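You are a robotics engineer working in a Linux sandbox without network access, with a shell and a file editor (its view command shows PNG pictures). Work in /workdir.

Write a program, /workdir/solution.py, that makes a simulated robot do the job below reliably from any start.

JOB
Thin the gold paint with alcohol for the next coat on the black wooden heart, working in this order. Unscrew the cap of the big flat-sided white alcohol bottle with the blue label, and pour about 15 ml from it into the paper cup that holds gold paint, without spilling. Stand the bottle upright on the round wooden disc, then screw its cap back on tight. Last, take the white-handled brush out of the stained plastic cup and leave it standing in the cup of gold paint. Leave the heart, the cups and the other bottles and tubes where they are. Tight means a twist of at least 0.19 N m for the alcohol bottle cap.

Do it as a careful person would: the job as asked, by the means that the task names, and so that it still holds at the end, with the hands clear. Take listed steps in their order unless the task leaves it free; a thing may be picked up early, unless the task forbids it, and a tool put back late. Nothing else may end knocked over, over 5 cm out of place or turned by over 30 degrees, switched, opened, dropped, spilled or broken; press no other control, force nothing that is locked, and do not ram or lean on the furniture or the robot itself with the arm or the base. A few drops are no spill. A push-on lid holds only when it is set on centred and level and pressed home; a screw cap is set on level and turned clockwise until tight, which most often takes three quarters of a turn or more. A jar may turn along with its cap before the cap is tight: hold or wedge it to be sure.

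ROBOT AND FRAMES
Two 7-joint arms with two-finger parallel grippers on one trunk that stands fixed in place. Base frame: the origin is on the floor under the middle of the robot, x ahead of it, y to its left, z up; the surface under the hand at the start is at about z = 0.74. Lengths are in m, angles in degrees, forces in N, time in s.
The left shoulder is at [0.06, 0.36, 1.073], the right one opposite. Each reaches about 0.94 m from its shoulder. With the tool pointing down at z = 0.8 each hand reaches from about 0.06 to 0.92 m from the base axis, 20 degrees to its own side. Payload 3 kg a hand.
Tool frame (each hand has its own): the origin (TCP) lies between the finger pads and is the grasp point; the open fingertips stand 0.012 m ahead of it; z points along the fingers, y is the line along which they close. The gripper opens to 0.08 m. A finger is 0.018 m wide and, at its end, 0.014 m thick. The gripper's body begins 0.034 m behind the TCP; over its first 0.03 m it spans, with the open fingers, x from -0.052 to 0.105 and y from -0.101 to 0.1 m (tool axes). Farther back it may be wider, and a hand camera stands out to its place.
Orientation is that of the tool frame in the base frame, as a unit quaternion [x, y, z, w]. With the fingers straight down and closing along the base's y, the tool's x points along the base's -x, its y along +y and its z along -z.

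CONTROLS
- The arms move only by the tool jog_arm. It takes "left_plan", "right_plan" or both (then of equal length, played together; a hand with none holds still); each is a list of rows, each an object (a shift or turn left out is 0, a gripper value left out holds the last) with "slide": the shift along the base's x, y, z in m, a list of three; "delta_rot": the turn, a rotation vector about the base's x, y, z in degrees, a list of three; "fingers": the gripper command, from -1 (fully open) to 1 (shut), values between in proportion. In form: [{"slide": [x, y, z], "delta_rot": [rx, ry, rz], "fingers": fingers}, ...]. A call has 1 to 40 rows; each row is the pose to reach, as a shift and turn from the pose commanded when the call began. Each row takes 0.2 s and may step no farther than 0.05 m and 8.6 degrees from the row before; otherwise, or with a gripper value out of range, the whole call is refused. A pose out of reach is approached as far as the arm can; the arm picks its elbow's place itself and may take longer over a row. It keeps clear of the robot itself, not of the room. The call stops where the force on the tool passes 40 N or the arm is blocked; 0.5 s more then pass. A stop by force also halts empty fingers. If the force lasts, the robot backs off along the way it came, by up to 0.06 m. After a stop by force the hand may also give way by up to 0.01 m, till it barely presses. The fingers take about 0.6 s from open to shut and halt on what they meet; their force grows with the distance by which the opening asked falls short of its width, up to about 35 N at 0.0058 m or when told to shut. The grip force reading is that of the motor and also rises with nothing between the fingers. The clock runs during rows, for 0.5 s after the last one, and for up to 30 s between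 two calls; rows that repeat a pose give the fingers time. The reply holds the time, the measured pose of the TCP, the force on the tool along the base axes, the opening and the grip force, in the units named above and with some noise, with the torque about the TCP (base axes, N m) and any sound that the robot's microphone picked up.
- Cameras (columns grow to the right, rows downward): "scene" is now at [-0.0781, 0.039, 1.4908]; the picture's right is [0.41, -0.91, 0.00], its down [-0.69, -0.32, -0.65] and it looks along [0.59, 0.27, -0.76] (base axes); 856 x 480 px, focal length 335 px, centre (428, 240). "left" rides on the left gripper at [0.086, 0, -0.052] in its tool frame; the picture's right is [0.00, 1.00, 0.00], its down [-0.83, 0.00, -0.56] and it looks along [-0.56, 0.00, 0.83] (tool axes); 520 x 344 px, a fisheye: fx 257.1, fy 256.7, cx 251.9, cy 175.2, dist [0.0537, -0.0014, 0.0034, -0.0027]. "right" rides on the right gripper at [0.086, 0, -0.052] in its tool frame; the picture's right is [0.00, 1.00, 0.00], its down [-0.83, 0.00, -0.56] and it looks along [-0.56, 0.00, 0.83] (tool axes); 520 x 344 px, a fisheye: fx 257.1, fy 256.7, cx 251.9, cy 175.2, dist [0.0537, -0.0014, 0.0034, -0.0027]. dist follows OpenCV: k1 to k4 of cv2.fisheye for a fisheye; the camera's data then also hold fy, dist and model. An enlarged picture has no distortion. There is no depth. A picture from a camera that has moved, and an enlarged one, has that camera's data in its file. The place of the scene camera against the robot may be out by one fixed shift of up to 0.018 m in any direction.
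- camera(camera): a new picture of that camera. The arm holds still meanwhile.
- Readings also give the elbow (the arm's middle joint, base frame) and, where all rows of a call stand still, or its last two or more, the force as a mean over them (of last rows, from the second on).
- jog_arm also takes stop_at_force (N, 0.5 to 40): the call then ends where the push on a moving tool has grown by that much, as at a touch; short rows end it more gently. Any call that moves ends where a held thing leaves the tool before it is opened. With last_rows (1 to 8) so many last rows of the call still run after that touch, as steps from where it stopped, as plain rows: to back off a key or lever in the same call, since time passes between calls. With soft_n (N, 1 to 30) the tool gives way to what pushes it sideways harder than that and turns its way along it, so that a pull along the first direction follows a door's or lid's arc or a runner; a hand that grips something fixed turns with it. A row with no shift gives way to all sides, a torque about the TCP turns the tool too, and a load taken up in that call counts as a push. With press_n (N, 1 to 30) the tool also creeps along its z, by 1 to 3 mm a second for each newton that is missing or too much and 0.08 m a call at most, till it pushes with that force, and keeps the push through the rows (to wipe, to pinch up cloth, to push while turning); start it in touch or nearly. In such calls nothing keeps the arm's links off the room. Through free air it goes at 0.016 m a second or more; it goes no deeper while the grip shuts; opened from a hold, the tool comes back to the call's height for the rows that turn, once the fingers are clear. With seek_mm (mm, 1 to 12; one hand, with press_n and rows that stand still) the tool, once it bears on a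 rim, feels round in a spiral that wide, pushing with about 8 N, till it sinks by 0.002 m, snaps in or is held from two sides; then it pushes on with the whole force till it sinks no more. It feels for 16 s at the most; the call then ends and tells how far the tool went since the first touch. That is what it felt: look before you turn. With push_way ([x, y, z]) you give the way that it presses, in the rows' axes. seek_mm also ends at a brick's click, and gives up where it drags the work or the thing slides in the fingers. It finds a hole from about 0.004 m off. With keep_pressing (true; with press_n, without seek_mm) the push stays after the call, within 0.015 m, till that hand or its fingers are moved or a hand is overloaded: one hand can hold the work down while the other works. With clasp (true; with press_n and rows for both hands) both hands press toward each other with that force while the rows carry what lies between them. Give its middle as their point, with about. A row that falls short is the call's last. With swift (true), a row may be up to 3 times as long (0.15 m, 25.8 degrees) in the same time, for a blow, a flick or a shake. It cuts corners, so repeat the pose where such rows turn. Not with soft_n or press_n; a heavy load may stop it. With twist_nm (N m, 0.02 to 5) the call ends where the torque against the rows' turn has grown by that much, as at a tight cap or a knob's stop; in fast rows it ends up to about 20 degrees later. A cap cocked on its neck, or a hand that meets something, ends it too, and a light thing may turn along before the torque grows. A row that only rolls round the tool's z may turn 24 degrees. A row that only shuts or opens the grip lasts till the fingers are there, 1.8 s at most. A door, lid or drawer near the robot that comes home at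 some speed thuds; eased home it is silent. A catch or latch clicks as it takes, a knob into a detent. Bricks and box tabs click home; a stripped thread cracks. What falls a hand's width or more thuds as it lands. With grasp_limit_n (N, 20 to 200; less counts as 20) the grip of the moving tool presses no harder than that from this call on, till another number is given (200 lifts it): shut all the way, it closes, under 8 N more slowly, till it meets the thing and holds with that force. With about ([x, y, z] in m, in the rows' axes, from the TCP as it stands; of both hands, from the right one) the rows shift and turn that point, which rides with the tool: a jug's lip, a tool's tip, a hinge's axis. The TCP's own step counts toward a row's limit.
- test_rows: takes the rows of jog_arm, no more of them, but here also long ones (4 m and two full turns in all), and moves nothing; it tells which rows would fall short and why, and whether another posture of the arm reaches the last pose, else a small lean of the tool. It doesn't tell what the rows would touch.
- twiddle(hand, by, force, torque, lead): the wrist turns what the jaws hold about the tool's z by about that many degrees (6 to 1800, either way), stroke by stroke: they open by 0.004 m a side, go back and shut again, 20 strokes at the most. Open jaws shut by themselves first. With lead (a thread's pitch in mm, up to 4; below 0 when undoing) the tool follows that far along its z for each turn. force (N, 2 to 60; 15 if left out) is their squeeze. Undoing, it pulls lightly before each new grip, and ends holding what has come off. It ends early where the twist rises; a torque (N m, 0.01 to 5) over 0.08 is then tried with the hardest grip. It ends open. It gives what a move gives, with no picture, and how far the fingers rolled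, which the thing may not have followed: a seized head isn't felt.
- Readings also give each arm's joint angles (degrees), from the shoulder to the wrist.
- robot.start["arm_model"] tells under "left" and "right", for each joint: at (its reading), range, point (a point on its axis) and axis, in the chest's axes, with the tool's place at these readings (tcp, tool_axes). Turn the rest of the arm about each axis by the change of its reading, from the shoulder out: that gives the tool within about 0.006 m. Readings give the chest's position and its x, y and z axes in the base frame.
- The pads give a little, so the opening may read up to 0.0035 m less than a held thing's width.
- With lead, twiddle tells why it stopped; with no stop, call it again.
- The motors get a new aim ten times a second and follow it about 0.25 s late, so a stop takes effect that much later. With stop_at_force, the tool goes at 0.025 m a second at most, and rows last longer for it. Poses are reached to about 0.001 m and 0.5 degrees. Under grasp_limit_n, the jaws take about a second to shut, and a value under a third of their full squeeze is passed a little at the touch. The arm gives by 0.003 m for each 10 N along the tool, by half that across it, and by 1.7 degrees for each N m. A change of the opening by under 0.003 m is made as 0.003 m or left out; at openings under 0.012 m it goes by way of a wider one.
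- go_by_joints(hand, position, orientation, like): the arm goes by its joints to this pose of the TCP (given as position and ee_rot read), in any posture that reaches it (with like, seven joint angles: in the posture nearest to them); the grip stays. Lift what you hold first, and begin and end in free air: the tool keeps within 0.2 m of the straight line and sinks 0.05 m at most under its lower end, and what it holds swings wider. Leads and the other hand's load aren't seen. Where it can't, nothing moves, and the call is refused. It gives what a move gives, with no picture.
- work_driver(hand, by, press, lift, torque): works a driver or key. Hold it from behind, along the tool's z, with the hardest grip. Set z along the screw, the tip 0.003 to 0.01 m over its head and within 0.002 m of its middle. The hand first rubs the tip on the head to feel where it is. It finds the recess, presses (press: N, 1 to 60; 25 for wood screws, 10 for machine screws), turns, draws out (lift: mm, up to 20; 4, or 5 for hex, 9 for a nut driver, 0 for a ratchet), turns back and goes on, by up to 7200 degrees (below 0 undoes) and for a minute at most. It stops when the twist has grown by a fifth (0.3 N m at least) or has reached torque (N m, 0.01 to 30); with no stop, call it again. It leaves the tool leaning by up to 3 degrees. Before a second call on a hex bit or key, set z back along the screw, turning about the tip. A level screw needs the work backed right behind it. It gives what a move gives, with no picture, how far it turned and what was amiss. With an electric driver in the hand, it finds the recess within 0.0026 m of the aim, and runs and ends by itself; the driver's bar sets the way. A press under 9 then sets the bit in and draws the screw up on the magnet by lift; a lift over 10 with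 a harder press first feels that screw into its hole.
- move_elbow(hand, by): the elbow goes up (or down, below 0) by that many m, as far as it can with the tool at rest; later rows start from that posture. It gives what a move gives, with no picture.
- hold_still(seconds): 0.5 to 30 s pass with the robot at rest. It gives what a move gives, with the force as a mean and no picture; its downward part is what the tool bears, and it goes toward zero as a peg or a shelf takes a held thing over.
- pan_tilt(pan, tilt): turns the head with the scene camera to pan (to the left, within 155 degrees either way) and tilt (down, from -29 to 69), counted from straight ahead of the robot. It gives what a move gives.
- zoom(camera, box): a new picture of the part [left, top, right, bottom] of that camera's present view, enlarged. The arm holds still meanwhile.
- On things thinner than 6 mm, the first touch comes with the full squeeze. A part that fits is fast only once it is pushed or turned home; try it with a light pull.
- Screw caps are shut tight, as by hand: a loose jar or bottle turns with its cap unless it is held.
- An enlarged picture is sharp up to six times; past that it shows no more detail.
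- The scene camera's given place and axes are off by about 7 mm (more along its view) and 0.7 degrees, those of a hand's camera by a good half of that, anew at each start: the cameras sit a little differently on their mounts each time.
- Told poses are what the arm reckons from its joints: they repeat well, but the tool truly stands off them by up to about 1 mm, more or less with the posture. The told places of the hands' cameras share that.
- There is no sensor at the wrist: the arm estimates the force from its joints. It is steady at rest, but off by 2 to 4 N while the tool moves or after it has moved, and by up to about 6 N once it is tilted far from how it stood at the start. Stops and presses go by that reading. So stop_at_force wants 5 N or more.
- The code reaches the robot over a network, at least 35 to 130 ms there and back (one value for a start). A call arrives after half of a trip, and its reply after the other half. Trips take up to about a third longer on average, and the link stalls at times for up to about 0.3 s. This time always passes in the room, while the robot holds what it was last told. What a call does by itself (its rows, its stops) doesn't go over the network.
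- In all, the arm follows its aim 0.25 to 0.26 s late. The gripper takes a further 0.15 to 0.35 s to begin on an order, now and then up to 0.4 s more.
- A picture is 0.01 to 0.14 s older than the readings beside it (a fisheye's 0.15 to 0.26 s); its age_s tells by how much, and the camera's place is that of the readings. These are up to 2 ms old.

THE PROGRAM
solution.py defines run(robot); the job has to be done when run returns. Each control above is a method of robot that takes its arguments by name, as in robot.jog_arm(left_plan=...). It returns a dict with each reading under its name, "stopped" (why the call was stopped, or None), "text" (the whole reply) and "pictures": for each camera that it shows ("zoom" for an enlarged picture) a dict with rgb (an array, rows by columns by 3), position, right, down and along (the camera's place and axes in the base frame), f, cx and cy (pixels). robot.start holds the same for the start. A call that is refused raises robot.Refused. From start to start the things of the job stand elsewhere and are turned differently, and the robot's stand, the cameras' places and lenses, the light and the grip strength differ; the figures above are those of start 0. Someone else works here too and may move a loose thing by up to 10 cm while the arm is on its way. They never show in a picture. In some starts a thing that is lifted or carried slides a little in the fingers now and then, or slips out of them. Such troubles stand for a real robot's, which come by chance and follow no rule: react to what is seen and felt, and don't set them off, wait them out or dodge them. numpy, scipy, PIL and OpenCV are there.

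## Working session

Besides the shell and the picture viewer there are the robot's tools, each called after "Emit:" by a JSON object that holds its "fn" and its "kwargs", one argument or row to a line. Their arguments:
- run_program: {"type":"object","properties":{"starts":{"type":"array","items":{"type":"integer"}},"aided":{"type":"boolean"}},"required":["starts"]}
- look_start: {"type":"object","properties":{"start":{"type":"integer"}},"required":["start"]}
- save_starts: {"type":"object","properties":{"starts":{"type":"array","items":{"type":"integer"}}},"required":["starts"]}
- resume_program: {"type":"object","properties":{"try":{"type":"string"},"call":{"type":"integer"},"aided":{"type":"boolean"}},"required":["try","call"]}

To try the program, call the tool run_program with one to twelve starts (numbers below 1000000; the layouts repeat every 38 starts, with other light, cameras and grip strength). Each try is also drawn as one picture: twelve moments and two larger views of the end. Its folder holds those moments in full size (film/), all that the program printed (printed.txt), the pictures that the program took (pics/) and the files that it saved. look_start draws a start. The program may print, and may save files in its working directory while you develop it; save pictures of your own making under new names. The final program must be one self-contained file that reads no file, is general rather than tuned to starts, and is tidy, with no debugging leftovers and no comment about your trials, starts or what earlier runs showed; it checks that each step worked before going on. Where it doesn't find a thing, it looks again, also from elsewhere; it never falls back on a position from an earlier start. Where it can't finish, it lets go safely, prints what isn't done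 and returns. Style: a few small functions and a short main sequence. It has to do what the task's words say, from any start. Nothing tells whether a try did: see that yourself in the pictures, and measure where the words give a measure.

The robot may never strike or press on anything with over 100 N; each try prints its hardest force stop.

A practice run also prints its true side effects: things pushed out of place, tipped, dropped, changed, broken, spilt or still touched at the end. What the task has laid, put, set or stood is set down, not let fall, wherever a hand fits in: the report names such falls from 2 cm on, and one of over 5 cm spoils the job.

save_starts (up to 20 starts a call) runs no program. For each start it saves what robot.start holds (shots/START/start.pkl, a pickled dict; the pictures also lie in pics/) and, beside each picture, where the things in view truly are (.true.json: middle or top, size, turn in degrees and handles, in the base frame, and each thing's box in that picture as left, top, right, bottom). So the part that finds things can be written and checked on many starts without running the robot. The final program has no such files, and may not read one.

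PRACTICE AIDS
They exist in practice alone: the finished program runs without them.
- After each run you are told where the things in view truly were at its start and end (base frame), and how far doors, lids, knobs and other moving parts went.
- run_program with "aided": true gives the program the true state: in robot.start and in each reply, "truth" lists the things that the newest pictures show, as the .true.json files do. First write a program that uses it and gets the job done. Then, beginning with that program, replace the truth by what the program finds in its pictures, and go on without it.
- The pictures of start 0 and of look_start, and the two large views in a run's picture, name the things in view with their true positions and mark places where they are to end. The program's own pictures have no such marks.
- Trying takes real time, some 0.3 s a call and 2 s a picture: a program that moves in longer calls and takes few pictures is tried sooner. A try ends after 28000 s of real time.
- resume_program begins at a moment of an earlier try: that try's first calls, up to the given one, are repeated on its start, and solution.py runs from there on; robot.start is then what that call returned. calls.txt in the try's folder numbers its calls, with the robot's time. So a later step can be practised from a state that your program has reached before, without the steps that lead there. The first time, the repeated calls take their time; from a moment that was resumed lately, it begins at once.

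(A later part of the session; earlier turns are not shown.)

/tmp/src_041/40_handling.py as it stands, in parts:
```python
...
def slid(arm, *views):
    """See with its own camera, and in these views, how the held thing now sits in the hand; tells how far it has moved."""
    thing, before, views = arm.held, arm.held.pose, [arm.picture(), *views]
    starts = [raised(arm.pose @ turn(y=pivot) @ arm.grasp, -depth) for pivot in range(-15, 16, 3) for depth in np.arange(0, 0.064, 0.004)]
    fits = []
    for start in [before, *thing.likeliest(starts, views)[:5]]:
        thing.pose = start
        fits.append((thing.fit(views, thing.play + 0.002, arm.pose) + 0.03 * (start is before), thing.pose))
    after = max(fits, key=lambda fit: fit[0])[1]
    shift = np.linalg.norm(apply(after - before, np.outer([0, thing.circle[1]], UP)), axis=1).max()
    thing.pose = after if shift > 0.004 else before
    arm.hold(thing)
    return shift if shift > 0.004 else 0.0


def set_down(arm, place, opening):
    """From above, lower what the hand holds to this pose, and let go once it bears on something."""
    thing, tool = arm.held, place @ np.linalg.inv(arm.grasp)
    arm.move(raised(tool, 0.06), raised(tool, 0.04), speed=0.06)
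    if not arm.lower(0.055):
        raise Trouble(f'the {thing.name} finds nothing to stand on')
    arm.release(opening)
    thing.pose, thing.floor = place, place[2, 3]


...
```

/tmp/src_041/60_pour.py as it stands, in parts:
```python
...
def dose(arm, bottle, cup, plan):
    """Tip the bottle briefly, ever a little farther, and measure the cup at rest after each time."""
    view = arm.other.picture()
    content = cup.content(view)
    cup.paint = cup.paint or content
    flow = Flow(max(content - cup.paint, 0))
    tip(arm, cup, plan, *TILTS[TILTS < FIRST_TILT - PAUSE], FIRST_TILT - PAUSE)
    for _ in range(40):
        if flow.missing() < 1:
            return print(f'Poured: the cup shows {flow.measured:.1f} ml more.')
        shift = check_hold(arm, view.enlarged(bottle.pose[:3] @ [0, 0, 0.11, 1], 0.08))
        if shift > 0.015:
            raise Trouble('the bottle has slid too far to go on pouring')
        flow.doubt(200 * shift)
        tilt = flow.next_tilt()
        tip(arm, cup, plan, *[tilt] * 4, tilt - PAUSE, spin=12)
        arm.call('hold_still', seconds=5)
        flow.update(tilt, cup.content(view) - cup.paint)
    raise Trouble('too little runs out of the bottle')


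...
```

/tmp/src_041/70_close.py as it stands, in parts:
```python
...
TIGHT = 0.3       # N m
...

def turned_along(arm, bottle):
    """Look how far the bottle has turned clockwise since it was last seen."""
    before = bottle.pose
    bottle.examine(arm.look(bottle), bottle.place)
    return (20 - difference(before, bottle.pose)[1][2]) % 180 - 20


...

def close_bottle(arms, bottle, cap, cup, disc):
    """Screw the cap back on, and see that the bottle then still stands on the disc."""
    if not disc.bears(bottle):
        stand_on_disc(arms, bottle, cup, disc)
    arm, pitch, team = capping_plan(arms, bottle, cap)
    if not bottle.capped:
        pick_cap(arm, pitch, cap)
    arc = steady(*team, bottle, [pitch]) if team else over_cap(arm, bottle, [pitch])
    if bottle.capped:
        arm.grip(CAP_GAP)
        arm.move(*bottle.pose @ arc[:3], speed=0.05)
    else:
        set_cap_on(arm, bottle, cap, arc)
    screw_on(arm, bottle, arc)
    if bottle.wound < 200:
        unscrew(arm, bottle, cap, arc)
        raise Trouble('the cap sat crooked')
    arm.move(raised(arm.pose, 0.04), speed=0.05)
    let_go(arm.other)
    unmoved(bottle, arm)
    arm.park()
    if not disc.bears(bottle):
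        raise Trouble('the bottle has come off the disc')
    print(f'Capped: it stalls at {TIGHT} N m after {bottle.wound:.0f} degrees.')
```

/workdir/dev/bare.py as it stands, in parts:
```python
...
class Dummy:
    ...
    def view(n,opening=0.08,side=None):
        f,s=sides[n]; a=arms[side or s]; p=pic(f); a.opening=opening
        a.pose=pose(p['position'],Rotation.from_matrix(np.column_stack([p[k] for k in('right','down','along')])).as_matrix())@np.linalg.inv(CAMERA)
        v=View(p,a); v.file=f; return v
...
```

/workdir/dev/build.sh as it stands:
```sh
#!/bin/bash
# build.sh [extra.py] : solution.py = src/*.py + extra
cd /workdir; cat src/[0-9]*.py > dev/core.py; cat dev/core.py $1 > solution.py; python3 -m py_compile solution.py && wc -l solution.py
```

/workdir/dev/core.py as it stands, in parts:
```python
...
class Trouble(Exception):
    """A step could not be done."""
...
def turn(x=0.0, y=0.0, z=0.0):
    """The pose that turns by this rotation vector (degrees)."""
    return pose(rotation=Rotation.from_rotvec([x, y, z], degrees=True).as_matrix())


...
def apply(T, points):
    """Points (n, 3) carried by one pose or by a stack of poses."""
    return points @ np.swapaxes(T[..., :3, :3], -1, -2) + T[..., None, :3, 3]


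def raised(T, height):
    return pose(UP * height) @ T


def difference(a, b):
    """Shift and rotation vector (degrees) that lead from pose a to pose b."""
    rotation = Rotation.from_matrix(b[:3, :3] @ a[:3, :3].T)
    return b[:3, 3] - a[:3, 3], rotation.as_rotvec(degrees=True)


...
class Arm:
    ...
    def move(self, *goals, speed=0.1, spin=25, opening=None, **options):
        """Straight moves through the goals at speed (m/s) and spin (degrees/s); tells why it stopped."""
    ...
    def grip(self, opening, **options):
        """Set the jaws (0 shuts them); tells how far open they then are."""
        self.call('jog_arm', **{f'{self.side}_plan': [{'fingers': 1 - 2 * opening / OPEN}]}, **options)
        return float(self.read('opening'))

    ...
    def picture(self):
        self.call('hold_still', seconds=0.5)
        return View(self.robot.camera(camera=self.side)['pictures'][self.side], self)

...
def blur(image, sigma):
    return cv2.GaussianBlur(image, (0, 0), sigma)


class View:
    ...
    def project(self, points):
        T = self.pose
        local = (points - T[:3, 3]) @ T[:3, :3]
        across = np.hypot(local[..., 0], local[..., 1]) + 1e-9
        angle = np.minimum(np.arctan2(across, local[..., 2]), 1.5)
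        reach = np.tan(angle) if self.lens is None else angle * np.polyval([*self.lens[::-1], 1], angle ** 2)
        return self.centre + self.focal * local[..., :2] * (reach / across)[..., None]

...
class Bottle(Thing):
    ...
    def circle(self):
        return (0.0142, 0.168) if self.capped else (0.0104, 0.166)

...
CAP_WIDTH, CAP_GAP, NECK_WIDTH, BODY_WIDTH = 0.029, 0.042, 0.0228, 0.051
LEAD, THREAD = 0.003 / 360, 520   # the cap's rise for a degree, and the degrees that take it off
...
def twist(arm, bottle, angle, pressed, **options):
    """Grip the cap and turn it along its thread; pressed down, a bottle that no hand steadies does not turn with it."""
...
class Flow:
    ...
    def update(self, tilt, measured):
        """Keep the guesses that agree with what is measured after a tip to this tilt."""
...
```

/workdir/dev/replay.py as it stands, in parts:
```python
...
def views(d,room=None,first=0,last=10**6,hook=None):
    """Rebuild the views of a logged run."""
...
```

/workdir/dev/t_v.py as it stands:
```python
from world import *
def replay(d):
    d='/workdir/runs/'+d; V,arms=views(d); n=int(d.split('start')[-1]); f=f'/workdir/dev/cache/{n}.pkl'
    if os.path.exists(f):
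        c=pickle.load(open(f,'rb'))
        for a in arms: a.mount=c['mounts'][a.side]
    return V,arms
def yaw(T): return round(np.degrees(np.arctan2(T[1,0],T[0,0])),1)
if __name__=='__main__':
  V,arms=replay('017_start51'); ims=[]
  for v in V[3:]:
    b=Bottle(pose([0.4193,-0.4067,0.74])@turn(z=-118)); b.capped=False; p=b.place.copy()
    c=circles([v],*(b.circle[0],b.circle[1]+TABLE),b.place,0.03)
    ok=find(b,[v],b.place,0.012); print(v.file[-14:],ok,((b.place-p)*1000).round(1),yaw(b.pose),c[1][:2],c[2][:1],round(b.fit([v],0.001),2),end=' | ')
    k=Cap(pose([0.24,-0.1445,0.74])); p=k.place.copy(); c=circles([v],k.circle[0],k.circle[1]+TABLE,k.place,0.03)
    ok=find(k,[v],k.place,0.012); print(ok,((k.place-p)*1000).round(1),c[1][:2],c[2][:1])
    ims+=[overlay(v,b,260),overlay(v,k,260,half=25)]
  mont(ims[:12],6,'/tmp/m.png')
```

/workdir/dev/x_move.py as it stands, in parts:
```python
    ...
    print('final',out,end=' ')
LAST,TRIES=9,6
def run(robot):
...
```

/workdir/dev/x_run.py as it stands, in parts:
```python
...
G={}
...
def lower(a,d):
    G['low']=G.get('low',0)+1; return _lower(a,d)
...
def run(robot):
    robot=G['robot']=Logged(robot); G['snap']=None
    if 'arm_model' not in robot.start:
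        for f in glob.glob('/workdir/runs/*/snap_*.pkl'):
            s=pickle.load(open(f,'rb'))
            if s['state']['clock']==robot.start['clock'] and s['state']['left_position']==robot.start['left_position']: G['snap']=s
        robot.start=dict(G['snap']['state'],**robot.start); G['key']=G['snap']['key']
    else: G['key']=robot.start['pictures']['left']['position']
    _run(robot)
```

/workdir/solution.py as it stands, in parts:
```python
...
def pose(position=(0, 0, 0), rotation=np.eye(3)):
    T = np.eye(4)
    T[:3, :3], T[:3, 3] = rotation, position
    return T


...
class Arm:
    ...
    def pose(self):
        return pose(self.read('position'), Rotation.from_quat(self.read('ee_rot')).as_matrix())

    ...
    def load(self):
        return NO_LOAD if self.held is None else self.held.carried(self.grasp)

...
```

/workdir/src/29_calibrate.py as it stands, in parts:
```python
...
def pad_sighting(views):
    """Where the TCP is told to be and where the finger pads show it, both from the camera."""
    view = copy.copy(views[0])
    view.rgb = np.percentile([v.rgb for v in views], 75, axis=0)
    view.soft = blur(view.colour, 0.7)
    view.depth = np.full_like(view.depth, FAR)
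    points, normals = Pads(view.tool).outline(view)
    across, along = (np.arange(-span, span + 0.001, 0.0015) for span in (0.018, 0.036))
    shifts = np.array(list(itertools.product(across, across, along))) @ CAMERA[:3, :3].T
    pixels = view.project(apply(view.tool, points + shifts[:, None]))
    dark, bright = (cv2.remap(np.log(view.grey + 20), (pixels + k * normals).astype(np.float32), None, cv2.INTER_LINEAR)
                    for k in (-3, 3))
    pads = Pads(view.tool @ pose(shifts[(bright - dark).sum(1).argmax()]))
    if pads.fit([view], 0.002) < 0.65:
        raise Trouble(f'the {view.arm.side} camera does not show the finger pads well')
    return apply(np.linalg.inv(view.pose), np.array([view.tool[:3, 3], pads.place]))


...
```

View /tmp/m.png

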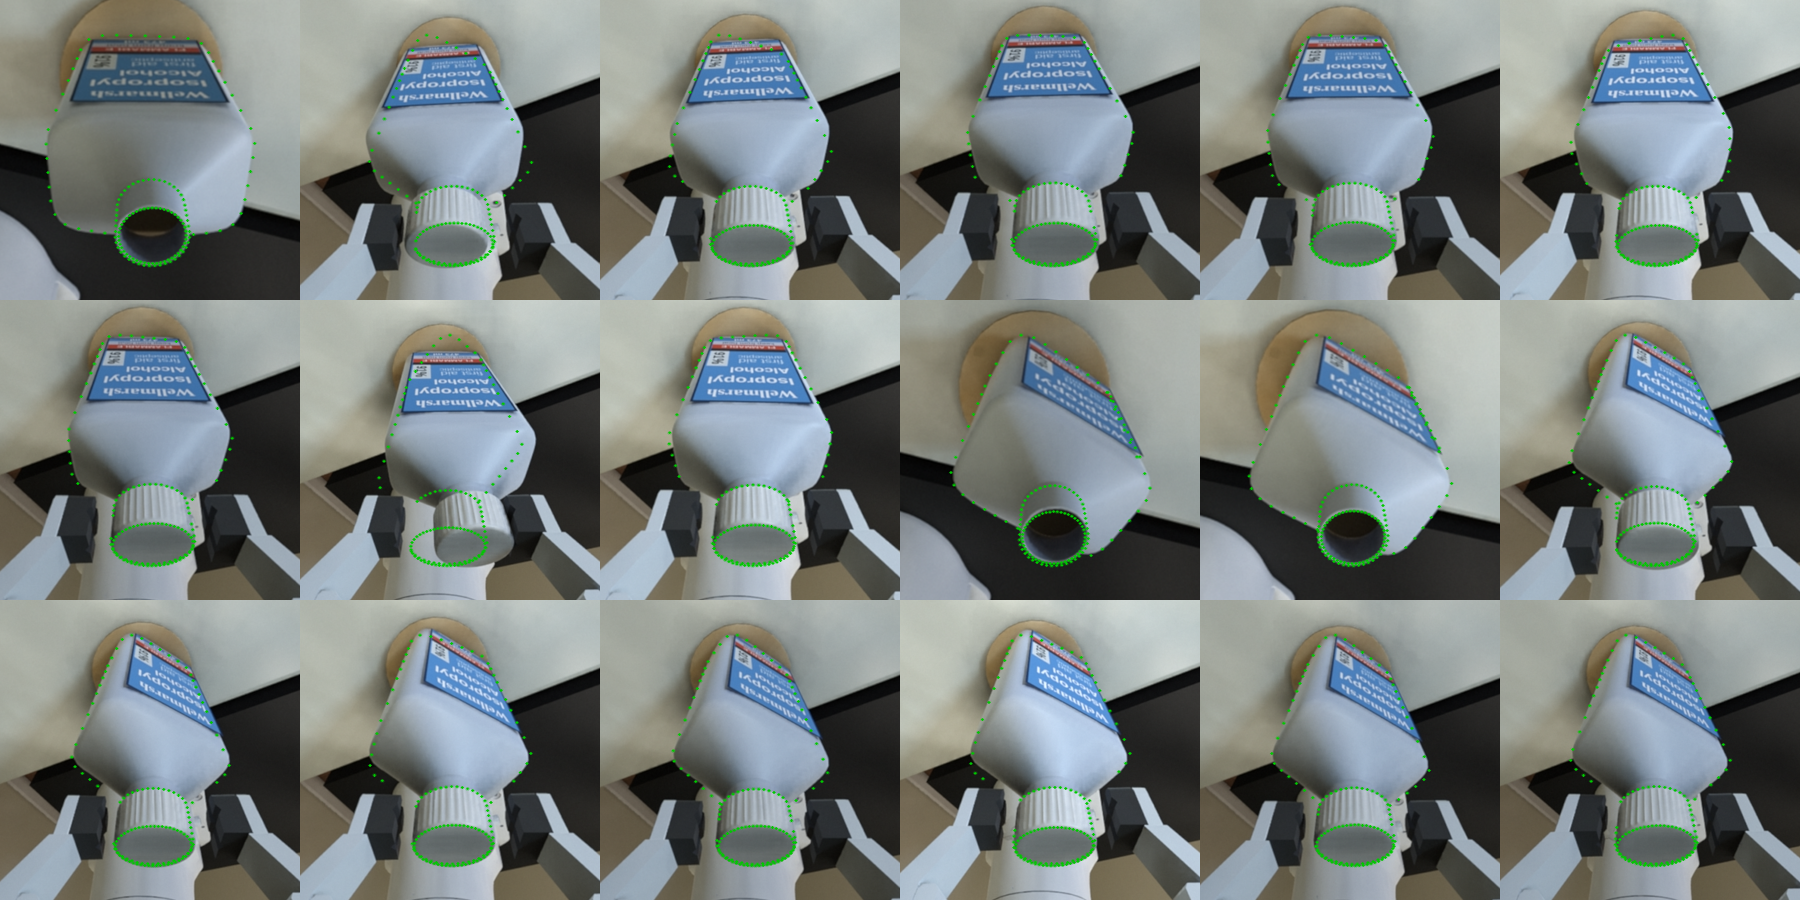

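```bash
cd /workdir; grep -l " one " runs/*/printed.txt | tr '\n' ' '; echo; grep -o "screwed [0-9]* one" runs/*/printed.txt; cat > dev/t_one.py <<'E'
import json,sys,numpy as np
from scipy.spatial.transform import Rotation as R
for d in sys.argv[1:]:
    L=[json.loads(l) for l in open(f'/workdir/runs/{d}/log.jsonl')]; print(d); last={}
    for e in L:
        a=e['args']; r=e['r']
        if 'twist_nm' in a and 'clock' in r:
            s='left' if 'left_plan' in a else 'right'
            rot=(R.from_quat(r[s+'_ee_rot'])*R.from_quat(last[s+'_ee_rot']).inv()).as_rotvec(degrees=True)[2]
            want=a[s+'_plan'][-1]['delta_rot'][2]
            print(f"  {'P' if 'press_n' in a else '-'} {rot:.0f}/{want:.0f} tq {last[s+'_ft_torque'][2]:.2f}>{r[s+'_ft_torque'][2]:.2f}{'*' if r['stopped'] else ''}",end=';')
        last.update(r)
    print()
E
python3 dev/t_one.py $(grep -l "screwed [0-9]* one" runs/*/printed.txt | cut -d/ -f2)
```

```text
runs/024_start55/printed.txt runs/026_start47/printed.txt runs/026_start55/printed.txt runs/032_start41/printed.txt runs/032_start64/printed.txt runs/033_start112/printed.txt runs/034_start112/printed.txt runs/034_start75/printed.txt 
runs/024_start55/printed.txt:screwed 483 one
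runs/026_start47/printed.txt:screwed 120 one
runs/026_start55/printed.txt:screwed 437 one
runs/032_start41/printed.txt:screwed 372 one
runs/032_start64/printed.txt:screwed 401 one
runs/033_start112/printed.txt:screwed 319 one
runs/034_start112/printed.txt:screwed 441 one
runs/034_start75/printed.txt:screwed 441 one
024_start55
  P -40/-40 tq 0.02>0.11;  P -40/-40 tq 0.18>0.11;  P -40/-40 tq 0.13>0.17;  P -40/-40 tq 0.16>0.11;  P -40/-40 tq -0.03>0.19;  P -40/-40 tq 0.02>0.23;  P -40/-40 tq -0.08>-0.03;  P -40/-40 tq 0.04>0.11;  P -40/-40 tq 0.08>0.05;  P -39/-40 tq 0.13>0.01;  P -39/-40 tq 0.19>0.06;  P -5/-40 tq 0.02>0.13*;  P -39/-40 tq 0.16>0.28;
026_start47
  P -117/-117 tq 0.17>-0.18;  P -3/-3 tq -0.18>-0.02;
026_start55
  P -40/-40 tq 0.13>0.02;  P -40/-40 tq 0.10>0.12;  P -40/-40 tq 0.16>0.10;  P -40/-40 tq -0.01>0.03;  P -40/-40 tq -0.07>0.03;  P -40/-40 tq -0.04>0.10;  P -40/-40 tq 0.05>0.21;  P -40/-40 tq 0.18>0.07;  P -40/-40 tq 0.03>0.08;  P -40/-40 tq 0.08>0.11;  P -37/-40 tq 0.05>0.02*;
032_start41
  P -40/-40 tq 0.06>-0.05;  P -40/-40 tq -0.02>-0.05;  P -40/-40 tq -0.01>-0.04;  P -40/-40 tq 0.06>-0.05;  P -40/-40 tq -0.04>-0.05;  P -39/-40 tq -0.06>-0.08;  P -40/-40 tq -0.05>-0.08;  P -40/-40 tq 0.01>0.02;  P -40/-40 tq 0.10>0.01;  P -40/-40 tq 0.02>0.07;  P -39/-40 tq -0.04>0.07;  P -26/-40 tq 0.06>0.10*;  P -39/-40 tq -0.06>0.18;
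032_start64
  P -40/-40 tq 0.27>0.07;  P -40/-40 tq 0.20>-0.16;  P -40/-40 tq 0.09>0.00;  P -40/-40 tq 0.14>0.13;  P -40/-40 tq 0.20>0.08;  P -40/-40 tq 0.14>-0.12;  P -39/-40 tq 0.25>0.20;  P -40/-40 tq 0.21>0.17;  P -40/-40 tq 0.27>-0.01;  P -37/-40 tq -0.02>0.08*;  P -40/-40 tq 0.14>-0.08;  P -6/-40 tq 0.19>0.10*;  P -35/-40 tq 0.16>-0.04*;
033_start112
  - -40/-40 tq 0.18>0.03;  - -40/-40 tq 0.16>0.05;  P -40/-40 tq 0.16>0.25;  P -40/-40 tq 0.23>-0.06;  P -40/-40 tq 0.06>0.13;  P -40/-40 tq 0.26>0.20;  P -40/-40 tq 0.18>0.11;  P -40/-40 tq 0.14>0.05;  P -18/-40 tq -0.05>0.47*;  P -7/-40 tq -0.02>0.28*;
034_start112
  - -40/-40 tq 0.07>-0.07;  P -40/-40 tq -0.06>0.20;  P -39/-40 tq 0.10>-0.06;  P -40/-40 tq 0.27>0.13;  P -39/-40 tq 0.12>0.19;  P -39/-40 tq 0.16>-0.05;  P -4/-40 tq 0.06>0.24*;  P -40/-40 tq 0.15>0.13;  P -40/-40 tq 0.19>0.10;  P -40/-40 tq 0.11>0.17;  P -39/-40 tq 0.21>0.03;  P -40/-40 tq 0.11>0.06;  P -38/-40 tq 0.07>0.19*;  P -7/-40 tq 0.11>0.09*;  P -2/-40 tq 0.02>0.12*;
034_start75
  - -40/-40 tq 0.03>0.10;  P -40/-40 tq -0.08>0.07;  P -29/-40 tq 0.01>0.05*;  P -39/-40 tq -0.08>0.11;  P -39/-40 tq -0.02>0.18;  P -38/-40 tq -0.02>0.10;  P -38/-40 tq 0.01>0.02;  P -39/-40 tq 0.03>0.18;  P -37/-40 tq 0.00>0.06;  P -38/-40 tq 0.06>0.19;  P -40/-40 tq 0.01>0.15;  P -38/-40 tq 0.00>0.15*;  P -6/-40 tq -0.06>0.06*;  P -6/-40 tq -0.03>-0.12*;
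```

```bash
cd /workdir; python3 - <<'E'
import sys; sys.path.insert(0,'/tmp'); from sub import *
sub('29_calibrate.py',"0.002) < 0.65","0.002) < 0.55")
sub('40_handling.py',"""    starts = [raised(arm.pose @ turn(y=pivot) @ arm.grasp, -depth) for pivot in range(-15, 16, 3) for depth in np.arange(0, 0.064, 0.004)]
""","""    depths = np.arange(0, 0.39 * thing.circle[1], 0.004)
    starts = [raised(arm.pose @ turn(y=pivot) @ arm.grasp, -depth) for pivot in range(-15, 16, 3) for depth in depths]
""")
sub('40_handling.py',"arm.lower(0.055)","arm.lower(0.1)")
cut('70_close.py',"def turned_along(","def close_bottle(",'''def turned_along(bottle, *views):
    """Whether the bottle followed a stroke, from views before it, at its end and back at its start.

    If it did, it looks from the stroke's end as it did before; if not, it does so from the start."""
    hull = cv2.convexHull(np.int32(views[0].project(apply(bottle.pose, bottle.BODY))))
    mask = cv2.fillConvexPoly(np.zeros_like(views[0].depth), hull, 1) * np.min([view.clear for view in views], 0)
    before, *later = (blur(light, 1.5) - blur(light, 6) for light in (np.log(view.grey + 12) for view in views))
    end, start = (cv2.matchTemplate(np.pad(image, 12), before, cv2.TM_CCORR_NORMED, mask=mask).max() for image in later)
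    return end > start


def screw_on(arm, bottle, arc):
    """Turn the cap stroke by stroke till it stalls twice running.

    A bottle that no hand steadies is watched, and pressed down from when it first turns along."""
    span, arc, seen = -difference(arc[2], arc[-2])[1][2], bottle.pose @ arc, Bottle(bottle.pose)
    alone, pressed, stalls = arm.other.held is not bottle, False, 0
    start = alone and arm.picture()
    for _ in range(int(2 * THREAD / span)):
        twist(arm, bottle, -span, pressed, spin=15, twist_nm=TIGHT)
        stroke, end = np.clip(-difference(arc[2], arm.pose)[1][2], 0, span), alone and arm.picture()
        arm.grip(CAP_GAP)
        arm.move(*raised(arc[2 + int(4 * stroke / span):1:-1], 0.002), speed=0.05, spin=40)
        before, start = start, alone and arm.picture()
        if alone and turned_along(seen, before, end, start):
            seen.pose, stroke = seen.pose @ turn(z=-stroke), 0
        bottle.wound += stroke
        stalls = stalls + 1 if stroke < 15 and pressed == alone else 0
        if stalls == 2:
            return
        pressed = alone and (pressed or stroke < span - 12)
    raise Trouble('the cap does not get tight')


''')
E
cat >> dev/x_run.py <<'E'
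_mt,_ta=cv2.matchTemplate,turned_along
def turned_along(bottle,*views):
    out=[]
    def mt(*a,**k):
        r=_mt(*a,**k); out.append(r.max()); return r
    cv2.matchTemplate=mt; r=_ta(bottle,*views); cv2.matchTemplate=_mt
    t=G['robot'].truth.get('alcohol bottle',{})
    print(f"({-difference(views[0].tool,views[1].tool)[1][2]:.0f} {out[0]:.2f}/{out[1]:.2f} {t.get('yaw')})",end=' '); return r
E
dev/build.sh dev/x_run.py; for r in 034_start112 034_start75; do python3 - <<E
import json
L=[json.loads(l) for l in open('/workdir/runs/$r/log.jsonl')]
n=0
for e in L[1:]:
    if 'refused' not in e['r']: n+=1
    if e['name']=='hold_still' and e['args']['seconds']==0.51: print(n,e['r']['clock'],end='; ')
print(L[0]['r']['clock'])
E
cat runs/$r/printed.txt; ls runs/$r | tr '\n' ' '; done
```

```text
2179 solution.py
4 8.8; 103 188.7; 221 389.4; 249 432.1; 434 706.0; 0.0
[1 t=9] [2 t=189] dose right [100. -35.] slid alcoh 4 t=274 err 1>4 tilt -0; 81.9:4.8/3.9 82.0:6.8/6.8 82.5:9.2/9.7 82.9:11.9/12.6 82.7:13.7/14.4 paint 12.7 h 0.134 [3 t=389] slid alcoh 8 t=412 err 2>1 tilt 1; [4 t=432] pecks 2 off(tool) [1.  0.1 0.7] z 4.4 screwed 441 one [5 t=706] slid brush 7 t=739 err 1>3 tilt -0; The job is done.
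calls.txt film film.png log.jsonl pics printed.txt slids.pkl snap_1.pkl snap_2.pkl snap_3.pkl snap_4.pkl snap_5.pkl solution.py streams.pkl 5 11.0; 123 257.5; 243 473.5; 275 520.7; 447 782.7; 0.0
[1 t=11] [2 t=258] dose right [60. 35.] 77.5:-2.5/0.0 78.5:-2.5/0.0 79.5:-2.5/0.0 80.6:3.2/3.0 81.0:6.1/6.0 81.5:10.5/10.1 81.9:13.9/13.9 80.9:14.3/14.7 paint 12.1 h 0.03 [3 t=474] [4 t=521] pecks 1 off(tool) [0.1 0.4 0.1] z 5.2   stopped: jog_arm stopped in row 16 (right hand): the force on the tool passed its limit at 40 N (the readings are from after the stop); the commanded pose is now the m
screwed 441 one [5 t=783] The job is done.
calls.txt film film.png log.jsonl pics printed.txt slids.pkl snap_1.pkl snap_2.pkl snap_3.pkl snap_4.pkl snap_5.pkl solution.py streams.pkl 
```

```bash
cd /workdir; sed -n 249p runs/034_start112/calls.txt; sed -n 275p runs/034_start75/calls.txt; sed -i 's/^LAST,TRIES=9,6/LAST,TRIES=4,6/' solution.py
```

```text
249 432.1 s hold_still
275 520.7 s hold_still
```

Emit:
{"fn": "resume_program", "kwargs": {
  "try": "034_start112",
  "call": 249,
  "aided": true
}}

```text
start 112: the program crashed; ended at 432 s after 0 calls; force stops 0; side effects: none; picture: runs/043_start112/film.png
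truly, at the start (base frame, m): alcohol bottle middle [0.393, -0.381, 0.823], turned -42.0 degrees; gold paint cup middle [0.844, -0.378, 0.768], turned -97.0 degrees; round blank middle [0.945, -0.329, 0.743], turned 125.0 degrees; art brush middle [0.528, -0.383, 0.814], turned -1.0 degrees; alcohol bottle cap middle [0.393, -0.381, 0.902], turned -42.0 degrees; painted heart middle [0.603, 0.007, 0.795], turned 90.0 degrees; portion cup middle [0.536, 0.072, 0.766], turned -37.0 degrees; portion cup middle [0.545, -0.088, 0.766], turned -28.0 degrees; portion cup middle [0.656, -0.079, 0.766], turned -19.0 degrees; texture paste tube middle [0.67, -0.439, 0.837], turned -11.0 degrees; gold paint flip lid middle [0.818, -0.096, 0.836], turned to -0.0 degrees (shut 0.0, open 150.0); stained cup middle [0.528, -0.357, 0.771], turned 159.0 degrees; pearl paint flip lid middle [0.793, -0.152, 0.836], turned to -0.0 degrees (shut 0.0, open 150.0); gold paint cap middle [0.818, -0.096, 0.824], turned 180.0 degrees; pearl paint cap middle [0.793, -0.152, 0.824], turned 175.0 degrees; silver stir stick middle [0.618, -0.353, 0.791], turned -93.0 degrees
truly, at the end (base frame, m): alcohol bottle middle [0.946, -0.326, 0.829], turned -135.0 degrees; gold paint cup middle [0.844, -0.378, 0.768], turned -97.0 degrees; round blank middle [0.945, -0.329, 0.743], turned 125.0 degrees; art brush middle [0.528, -0.383, 0.814], turned -1.0 degrees; gold paint flip lid middle [0.818, -0.096, 0.836], turned to -0.0 degrees (shut 0.0, open 150.0); gold paint cap middle [0.818, -0.096, 0.824], turned 180.0 degrees; pearl paint flip lid middle [0.793, -0.152, 0.836], turned to -0.0 degrees (shut 0.0, open 150.0); pearl paint cap middle [0.793, -0.152, 0.824], turned 175.0 degrees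; gold paint bottle middle [0.818, -0.096, 0.784], turned 180.0 degrees; pearl paint bottle middle [0.793, -0.152, 0.784], turned 175.0 degrees; portion cup middle [0.656, -0.079, 0.766], turned -19.0 degrees; red stir stick middle [0.773, -0.295, 0.791], turned 160.0 degrees; red paint cup middle [0.765, -0.311, 0.768], turned 174.0 degrees; painted heart middle [0.603, 0.007, 0.795], turned 90.0 degrees; portion cup middle [0.545, -0.088, 0.766], turned -28.0 degrees; red paint tube middle [0.727, -0.41, 0.83], turned -7.0 degrees
truly, parts that move: gold paint flip lid turns from 0 (shut) to 150 (open) degrees: -0 at the start, -0 to -0 on the way, -0 at the end; pearl paint flip lid turns from 0 (shut) to 150 (open) degrees: -0 at the start, -0 to -0 on the way, -0 at the end; heat tool switch turns from 9 (shut) to -9 (open) degrees: 9 at the start, 9 to 9 on the way, 9 at the end; box lid turns from 0 (shut) to 170 (open) degrees: -0 at the start, -0 to -0 on the way, -0 at the end
Traceback (most recent call last):
  File "solution.py", line 2170, in run
    else: G['key']=robot.start['pictures']['left']['position']
                   ~~~~~~~~~~~~~~~~~~~~~~~^^^^^^^^
KeyError: 'left'
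```

Emit:
{"fn": "resume_program", "kwargs": {
  "try": "034_start75",
  "call": 275,
  "aided": true
}}

```text
start 75: the program crashed; ended at 521 s after 0 calls; force stops 0; side effects: none; picture: runs/044_start75/film.png
truly, at the start (base frame, m): alcohol bottle middle [0.348, -0.221, 0.823], turned -130.0 degrees; gold paint cup middle [0.527, -0.216, 0.768], turned 17.0 degrees; round blank middle [0.956, -0.221, 0.743], turned 50.0 degrees; art brush middle [0.528, -0.383, 0.814], turned -1.0 degrees; alcohol bottle cap middle [0.348, -0.221, 0.902], turned -130.0 degrees; stained cup middle [0.528, -0.357, 0.771], turned 159.0 degrees; texture paste tube middle [0.67, -0.439, 0.837], turned -11.0 degrees; silver stir stick middle [0.618, -0.353, 0.791], turned -93.0 degrees; painted heart middle [0.603, 0.007, 0.795], turned 90.0 degrees; portion cup middle [0.545, -0.088, 0.766], turned -28.0 degrees; portion cup middle [0.536, 0.072, 0.766], turned -37.0 degrees; silver paint cup middle [0.636, -0.355, 0.768], turned 166.0 degrees; tube cap middle [0.67, -0.439, 0.754], turned -11.0 degrees; red paint tube middle [0.727, -0.41, 0.83], turned -7.0 degrees; portion cup middle [0.656, -0.079, 0.766], turned -19.0 degrees; tote lid middle [0.42, -0.895, 0.886], turned 90.0 degrees
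truly, at the end (base frame, m): alcohol bottle middle [0.956, -0.22, 0.829], turned -149.0 degrees; gold paint cup middle [0.527, -0.216, 0.768], turned 17.0 degrees; round blank middle [0.956, -0.221, 0.743], turned 50.0 degrees; art brush middle [0.528, -0.383, 0.814], turned -1.0 degrees; gold paint flip lid middle [0.818, -0.096, 0.836], turned to -0.0 degrees (shut 0.0, open 150.0); gold paint cap middle [0.818, -0.096, 0.824], turned 180.0 degrees; gold paint bottle middle [0.818, -0.096, 0.784], turned 180.0 degrees; pearl paint flip lid middle [0.793, -0.152, 0.836], turned to -0.0 degrees (shut 0.0, open 150.0); pearl paint cap middle [0.793, -0.152, 0.824], turned 175.0 degrees; pearl paint bottle middle [0.793, -0.152, 0.784], turned 175.0 degrees; portion cup middle [0.656, -0.079, 0.766], turned -19.0 degrees; painted heart middle [0.603, 0.007, 0.795], turned 90.0 degrees; red stir stick middle [0.773, -0.295, 0.791], turned 160.0 degrees; portion cup middle [0.545, -0.088, 0.766], turned -28.0 degrees; portion cup middle [0.536, 0.072, 0.766], turned -37.0 degrees; red paint cup middle [0.765, -0.311, 0.768], turned 174.0 degrees
truly, parts that move: alcohol sprayer trigger turns from 0 (shut) to 20 (open) degrees: -0 at the start, -0 to -0 on the way, -0 at the end; medium pump slides from 0 (shut) to 13 (open) mm: -0 at the start, -0 to -0 on the way, -0 at the end; pearl paint flip lid turns from 0 (shut) to 150 (open) degrees: -0 at the start, -0 to -0 on the way, -0 at the end; gold paint flip lid turns from 0 (shut) to 150 (open) degrees: -0 at the start, -0 to -0 on the way, -0 at the end; box lid turns from 0 (shut) to 170 (open) degrees: -0 at the start, -0 to -0 on the way, -0 at the end; heat tool switch turns from 9 (shut) to -9 (open) degrees: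 9 at the start, 9 to 9 on the way, 9 at the end
Traceback (most recent call last):
  File "solution.py", line 2170, in run
    else: G['key']=robot.start['pictures']['left']['position']
                   ~~~~~~~~~~~~~~~~~~~~~~~^^^^^^^^
KeyError: 'left'
```

```bash
cd /workdir; sed -i "s/if 'arm_model' not in robot.start:/if robot.start['clock']>1:/" dev/x_run.py; dev/build.sh dev/x_run.py; sed -i 's/^LAST,TRIES=9,6/LAST,TRIES=4,6/' solution.py; python3 - <<'E'
import pickle,json,sys
sys.path.insert(0,'/workdir/dev')
for r,k in(('034_start112','043_start112'),('034_start75','044_start75')):
    s=pickle.load(open(f'/workdir/runs/{r}/snap_4.pkl','rb')); e=json.loads(open(f'/workdir/runs/{k}/log.jsonl').readline())['r']
    print(s['state']['clock'],e['clock'],s['state']['left_position'],e['left_position'],[list(t) for t in s['things']])
E
```

```text
2179 solution.py
432.1 432.1 [0.832, -0.1059, 0.9167] [0.8321, -0.1059, 0.9164] [['pose', 'capped', 'floor', 'brush'], ['pose', 'floor', 'brush'], ['pose', 'paint', 'brush'], ['pose', 'brush'], ['pose', 'brush'], ['pose', 'brush']]
520.7 520.7 [0.8423, 0.003, 0.9171] [0.842, 0.0032, 0.9171] [['pose', 'floor', 'capped', 'brush'], ['pose', 'floor', 'brush'], ['pose', 'paint', 'brush'], ['pose', 'brush'], ['pose', 'brush'], ['pose', 'brush']]
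```

```bash
cd /workdir; sed -i "s/s\['state'\]\['left_position'\]==robot.start\['left_position'\]/np.allclose(s['state']['left_position'],robot.start['left_position'],atol=0.002)/" dev/x_run.py; dev/build.sh dev/x_run.py; sed -i 's/^LAST,TRIES=9,6/LAST,TRIES=4,6/' solution.py; tail -12 solution.py | head -30; grep -n "allclose(s" solution.py; cat > /tmp/t.py <<'E'
import sys; sys.path.insert(0,'/workdir/dev')
from bare import *
view,arms,sides=load('042_start111')
_mt=cv2.matchTemplate
def mt(*a,**k):
    r=_mt(*a,**k); print(round(r.max(),2),end=' '); return r
cv2.matchTemplate=mt
for yaw_,N,M in((-115,(567,576,586,595,604,614,623,632),838),(-148,(828,838,847,856,865,874,884,893,902,911,921,930),586)):
    b=Bottle(pose([0.248,0.265,0.746])@turn(z=yaw_))
    for a,c in zip(N,N[1:]): print(turned_along(b,view(a,0.042),view(M,0.042),view(c,0.042)),end='; ')
    print()
E
/tmp/py /tmp/t.py
```

```text
2179 solution.py
            if s['state']['clock']==robot.start['clock'] and np.allclose(s['state']['left_position'],robot.start['left_position'],atol=0.002): G['snap']=s
        robot.start=dict(G['snap']['state'],**robot.start); G['key']=G['snap']['key']
    else: G['key']=robot.start['pictures']['left']['position']
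    _run(robot)
_mt,_ta=cv2.matchTemplate,turned_along
def turned_along(bottle,*views):
    out=[]
    def mt(*a,**k):
        r=_mt(*a,**k); out.append(r.max()); return r
    cv2.matchTemplate=mt; r=_ta(bottle,*views); cv2.matchTemplate=_mt
    t=G['robot'].truth.get('alcohol bottle',{})
    print(f"({-difference(views[0].tool,views[1].tool)[1][2]:.0f} {out[0]:.2f}/{out[1]:.2f} {t.get('yaw')})",end=' '); return r
2168:            if s['state']['clock']==robot.start['clock'] and np.allclose(s['state']['left_position'],robot.start['left_position'],atol=0.002): G['snap']=s
0.26 0.75 False; 0.28 0.91 False; 0.19 0.88 False; 0.25 0.89 False; 0.27 0.94 False; 0.22 0.7 False; 0.28 0.68 False; 
0.39 0.79 False; 0.33 0.97 False; 0.31 0.92 False; 0.37 0.71 False; 0.26 0.3 False; 0.4 0.73 False; 0.32 0.82 False; 0.33 0.81 False; 0.35 0.97 False; 0.3 0.92 False; 0.32 0.56 False; 
```

Emit:
{"fn": "resume_program", "kwargs": {
  "try": "034_start75",
  "call": 275,
  "aided": true
}}

```text
start 75: the program ran to its end; ended at 826 s after 204 calls; force stops 0; side effects: none; picture: runs/045_start75/film.png
truly, at the start (base frame, m): alcohol bottle middle [0.348, -0.221, 0.823], turned -130.0 degrees; gold paint cup middle [0.527, -0.216, 0.768], turned 17.0 degrees; round blank middle [0.956, -0.221, 0.743], turned 50.0 degrees; art brush middle [0.528, -0.383, 0.814], turned -1.0 degrees; alcohol bottle cap middle [0.348, -0.221, 0.902], turned -130.0 degrees; stained cup middle [0.528, -0.357, 0.771], turned 159.0 degrees; texture paste tube middle [0.67, -0.439, 0.837], turned -11.0 degrees; silver stir stick middle [0.618, -0.353, 0.791], turned -93.0 degrees; painted heart middle [0.603, 0.007, 0.795], turned 90.0 degrees; portion cup middle [0.545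, -0.088, 0.766], turned -28.0 degrees; portion cup middle [0.536, 0.072, 0.766], turned -37.0 degrees; silver paint cup middle [0.636, -0.355, 0.768], turned 166.0 degrees; tube cap middle [0.67, -0.439, 0.754], turned -11.0 degrees; red paint tube middle [0.727, -0.41, 0.83], turned -7.0 degrees; portion cup middle [0.656, -0.079, 0.766], turned -19.0 degrees; tote lid middle [0.42, -0.895, 0.886], turned 90.0 degrees
truly, at the end (base frame, m): alcohol bottle middle [0.961, -0.219, 0.829], turned 146.0 degrees; gold paint cup middle [0.527, -0.216, 0.768], turned 17.0 degrees; round blank middle [0.962, -0.224, 0.743], turned 45.0 degrees; art brush middle [0.528, -0.383, 0.814], turned -1.0 degrees; medium pump middle [0.41, 0.5, 0.935], slid to -0.0 (shut 0.0, open 0.013); alcohol sprayer trigger middle [0.385, 0.344, 0.92], turned to -0.0 degrees (shut 0.0, open 20.0); alcohol sprayer middle [0.385, 0.375, 0.852], turned 90.0 degrees; medium bottle middle [0.395, 0.5, 0.822], turned 90.0 degrees
truly, parts that move: gold paint flip lid turns from 0 (shut) to 150 (open) degrees: -0 at the start, -0 to -0 on the way, -0 at the end; pearl paint flip lid turns from 0 (shut) to 150 (open) degrees: -0 at the start, -0 to -0 on the way, -0 at the end; alcohol sprayer trigger turns from 0 (shut) to 20 (open) degrees: -0 at the start, -0 to -0 on the way, -0 at the end; medium pump slides from 0 (shut) to 13 (open) mm: -0 at the start, -0 to -0 on the way, -0 at the end
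[4 t=526] pecks 1 off(tool) [-0.3  0.4 -0.2] z 4.2 (40 0.67/0.73 -170.0) (40 0.68/0.22 155.0) (40 0.40/0.92 154.0) (39 0.44/0.80 154.0) (40 0.46/0.93 153.0) (39 0.47/0.90 152.0) (40 0.45/0.50 161.0) (40 0.18/0.78 160.0) (40 0.48/0.82 159.0) (40 0.49/0.80 157.0) (24 0.37/0.82 157.0) (40 0.41/0.96 155.0) (30 0.34/0.84 154.0) (6 0.70/0.79 151.0) (6 0.78/0.71 146.0) screwed 457 one search Bottle:0.63 (1) t=826 -> Bottle err 1 at [0.961, -0.219, 0.829] tilt 0; Capped: it stalls at 0.3 N m after 457 degrees.
All steps are done.
```

```bash
cd /workdir; python3 - <<'E'
import sys; sys.path.insert(0,'/tmp'); from sub import *
sub('70_close.py',"    return end > start\n","    return end > start + 0.1\n")
sub('70_close.py',"Capped: it stalls at {TIGHT} N m after {bottle.wound:.0f} degrees.","Capped: it turns no farther after {bottle.wound:.0f} degrees.")
sub('60_pour.py',"""            return print(f'Poured: the cup shows {flow.measured:.1f} ml more.')
""","""            print(f'Poured: the cup shows {flow.measured:.1f} ml more.')
            return
""")
E
dev/build.sh; python3 -m pyflakes solution.py 2>&1 | head; grep -n "open(\|pickle\|truth\|/workdir" solution.py
```

```text
2069 solution.py
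python3.13: No module named pyflakes
```

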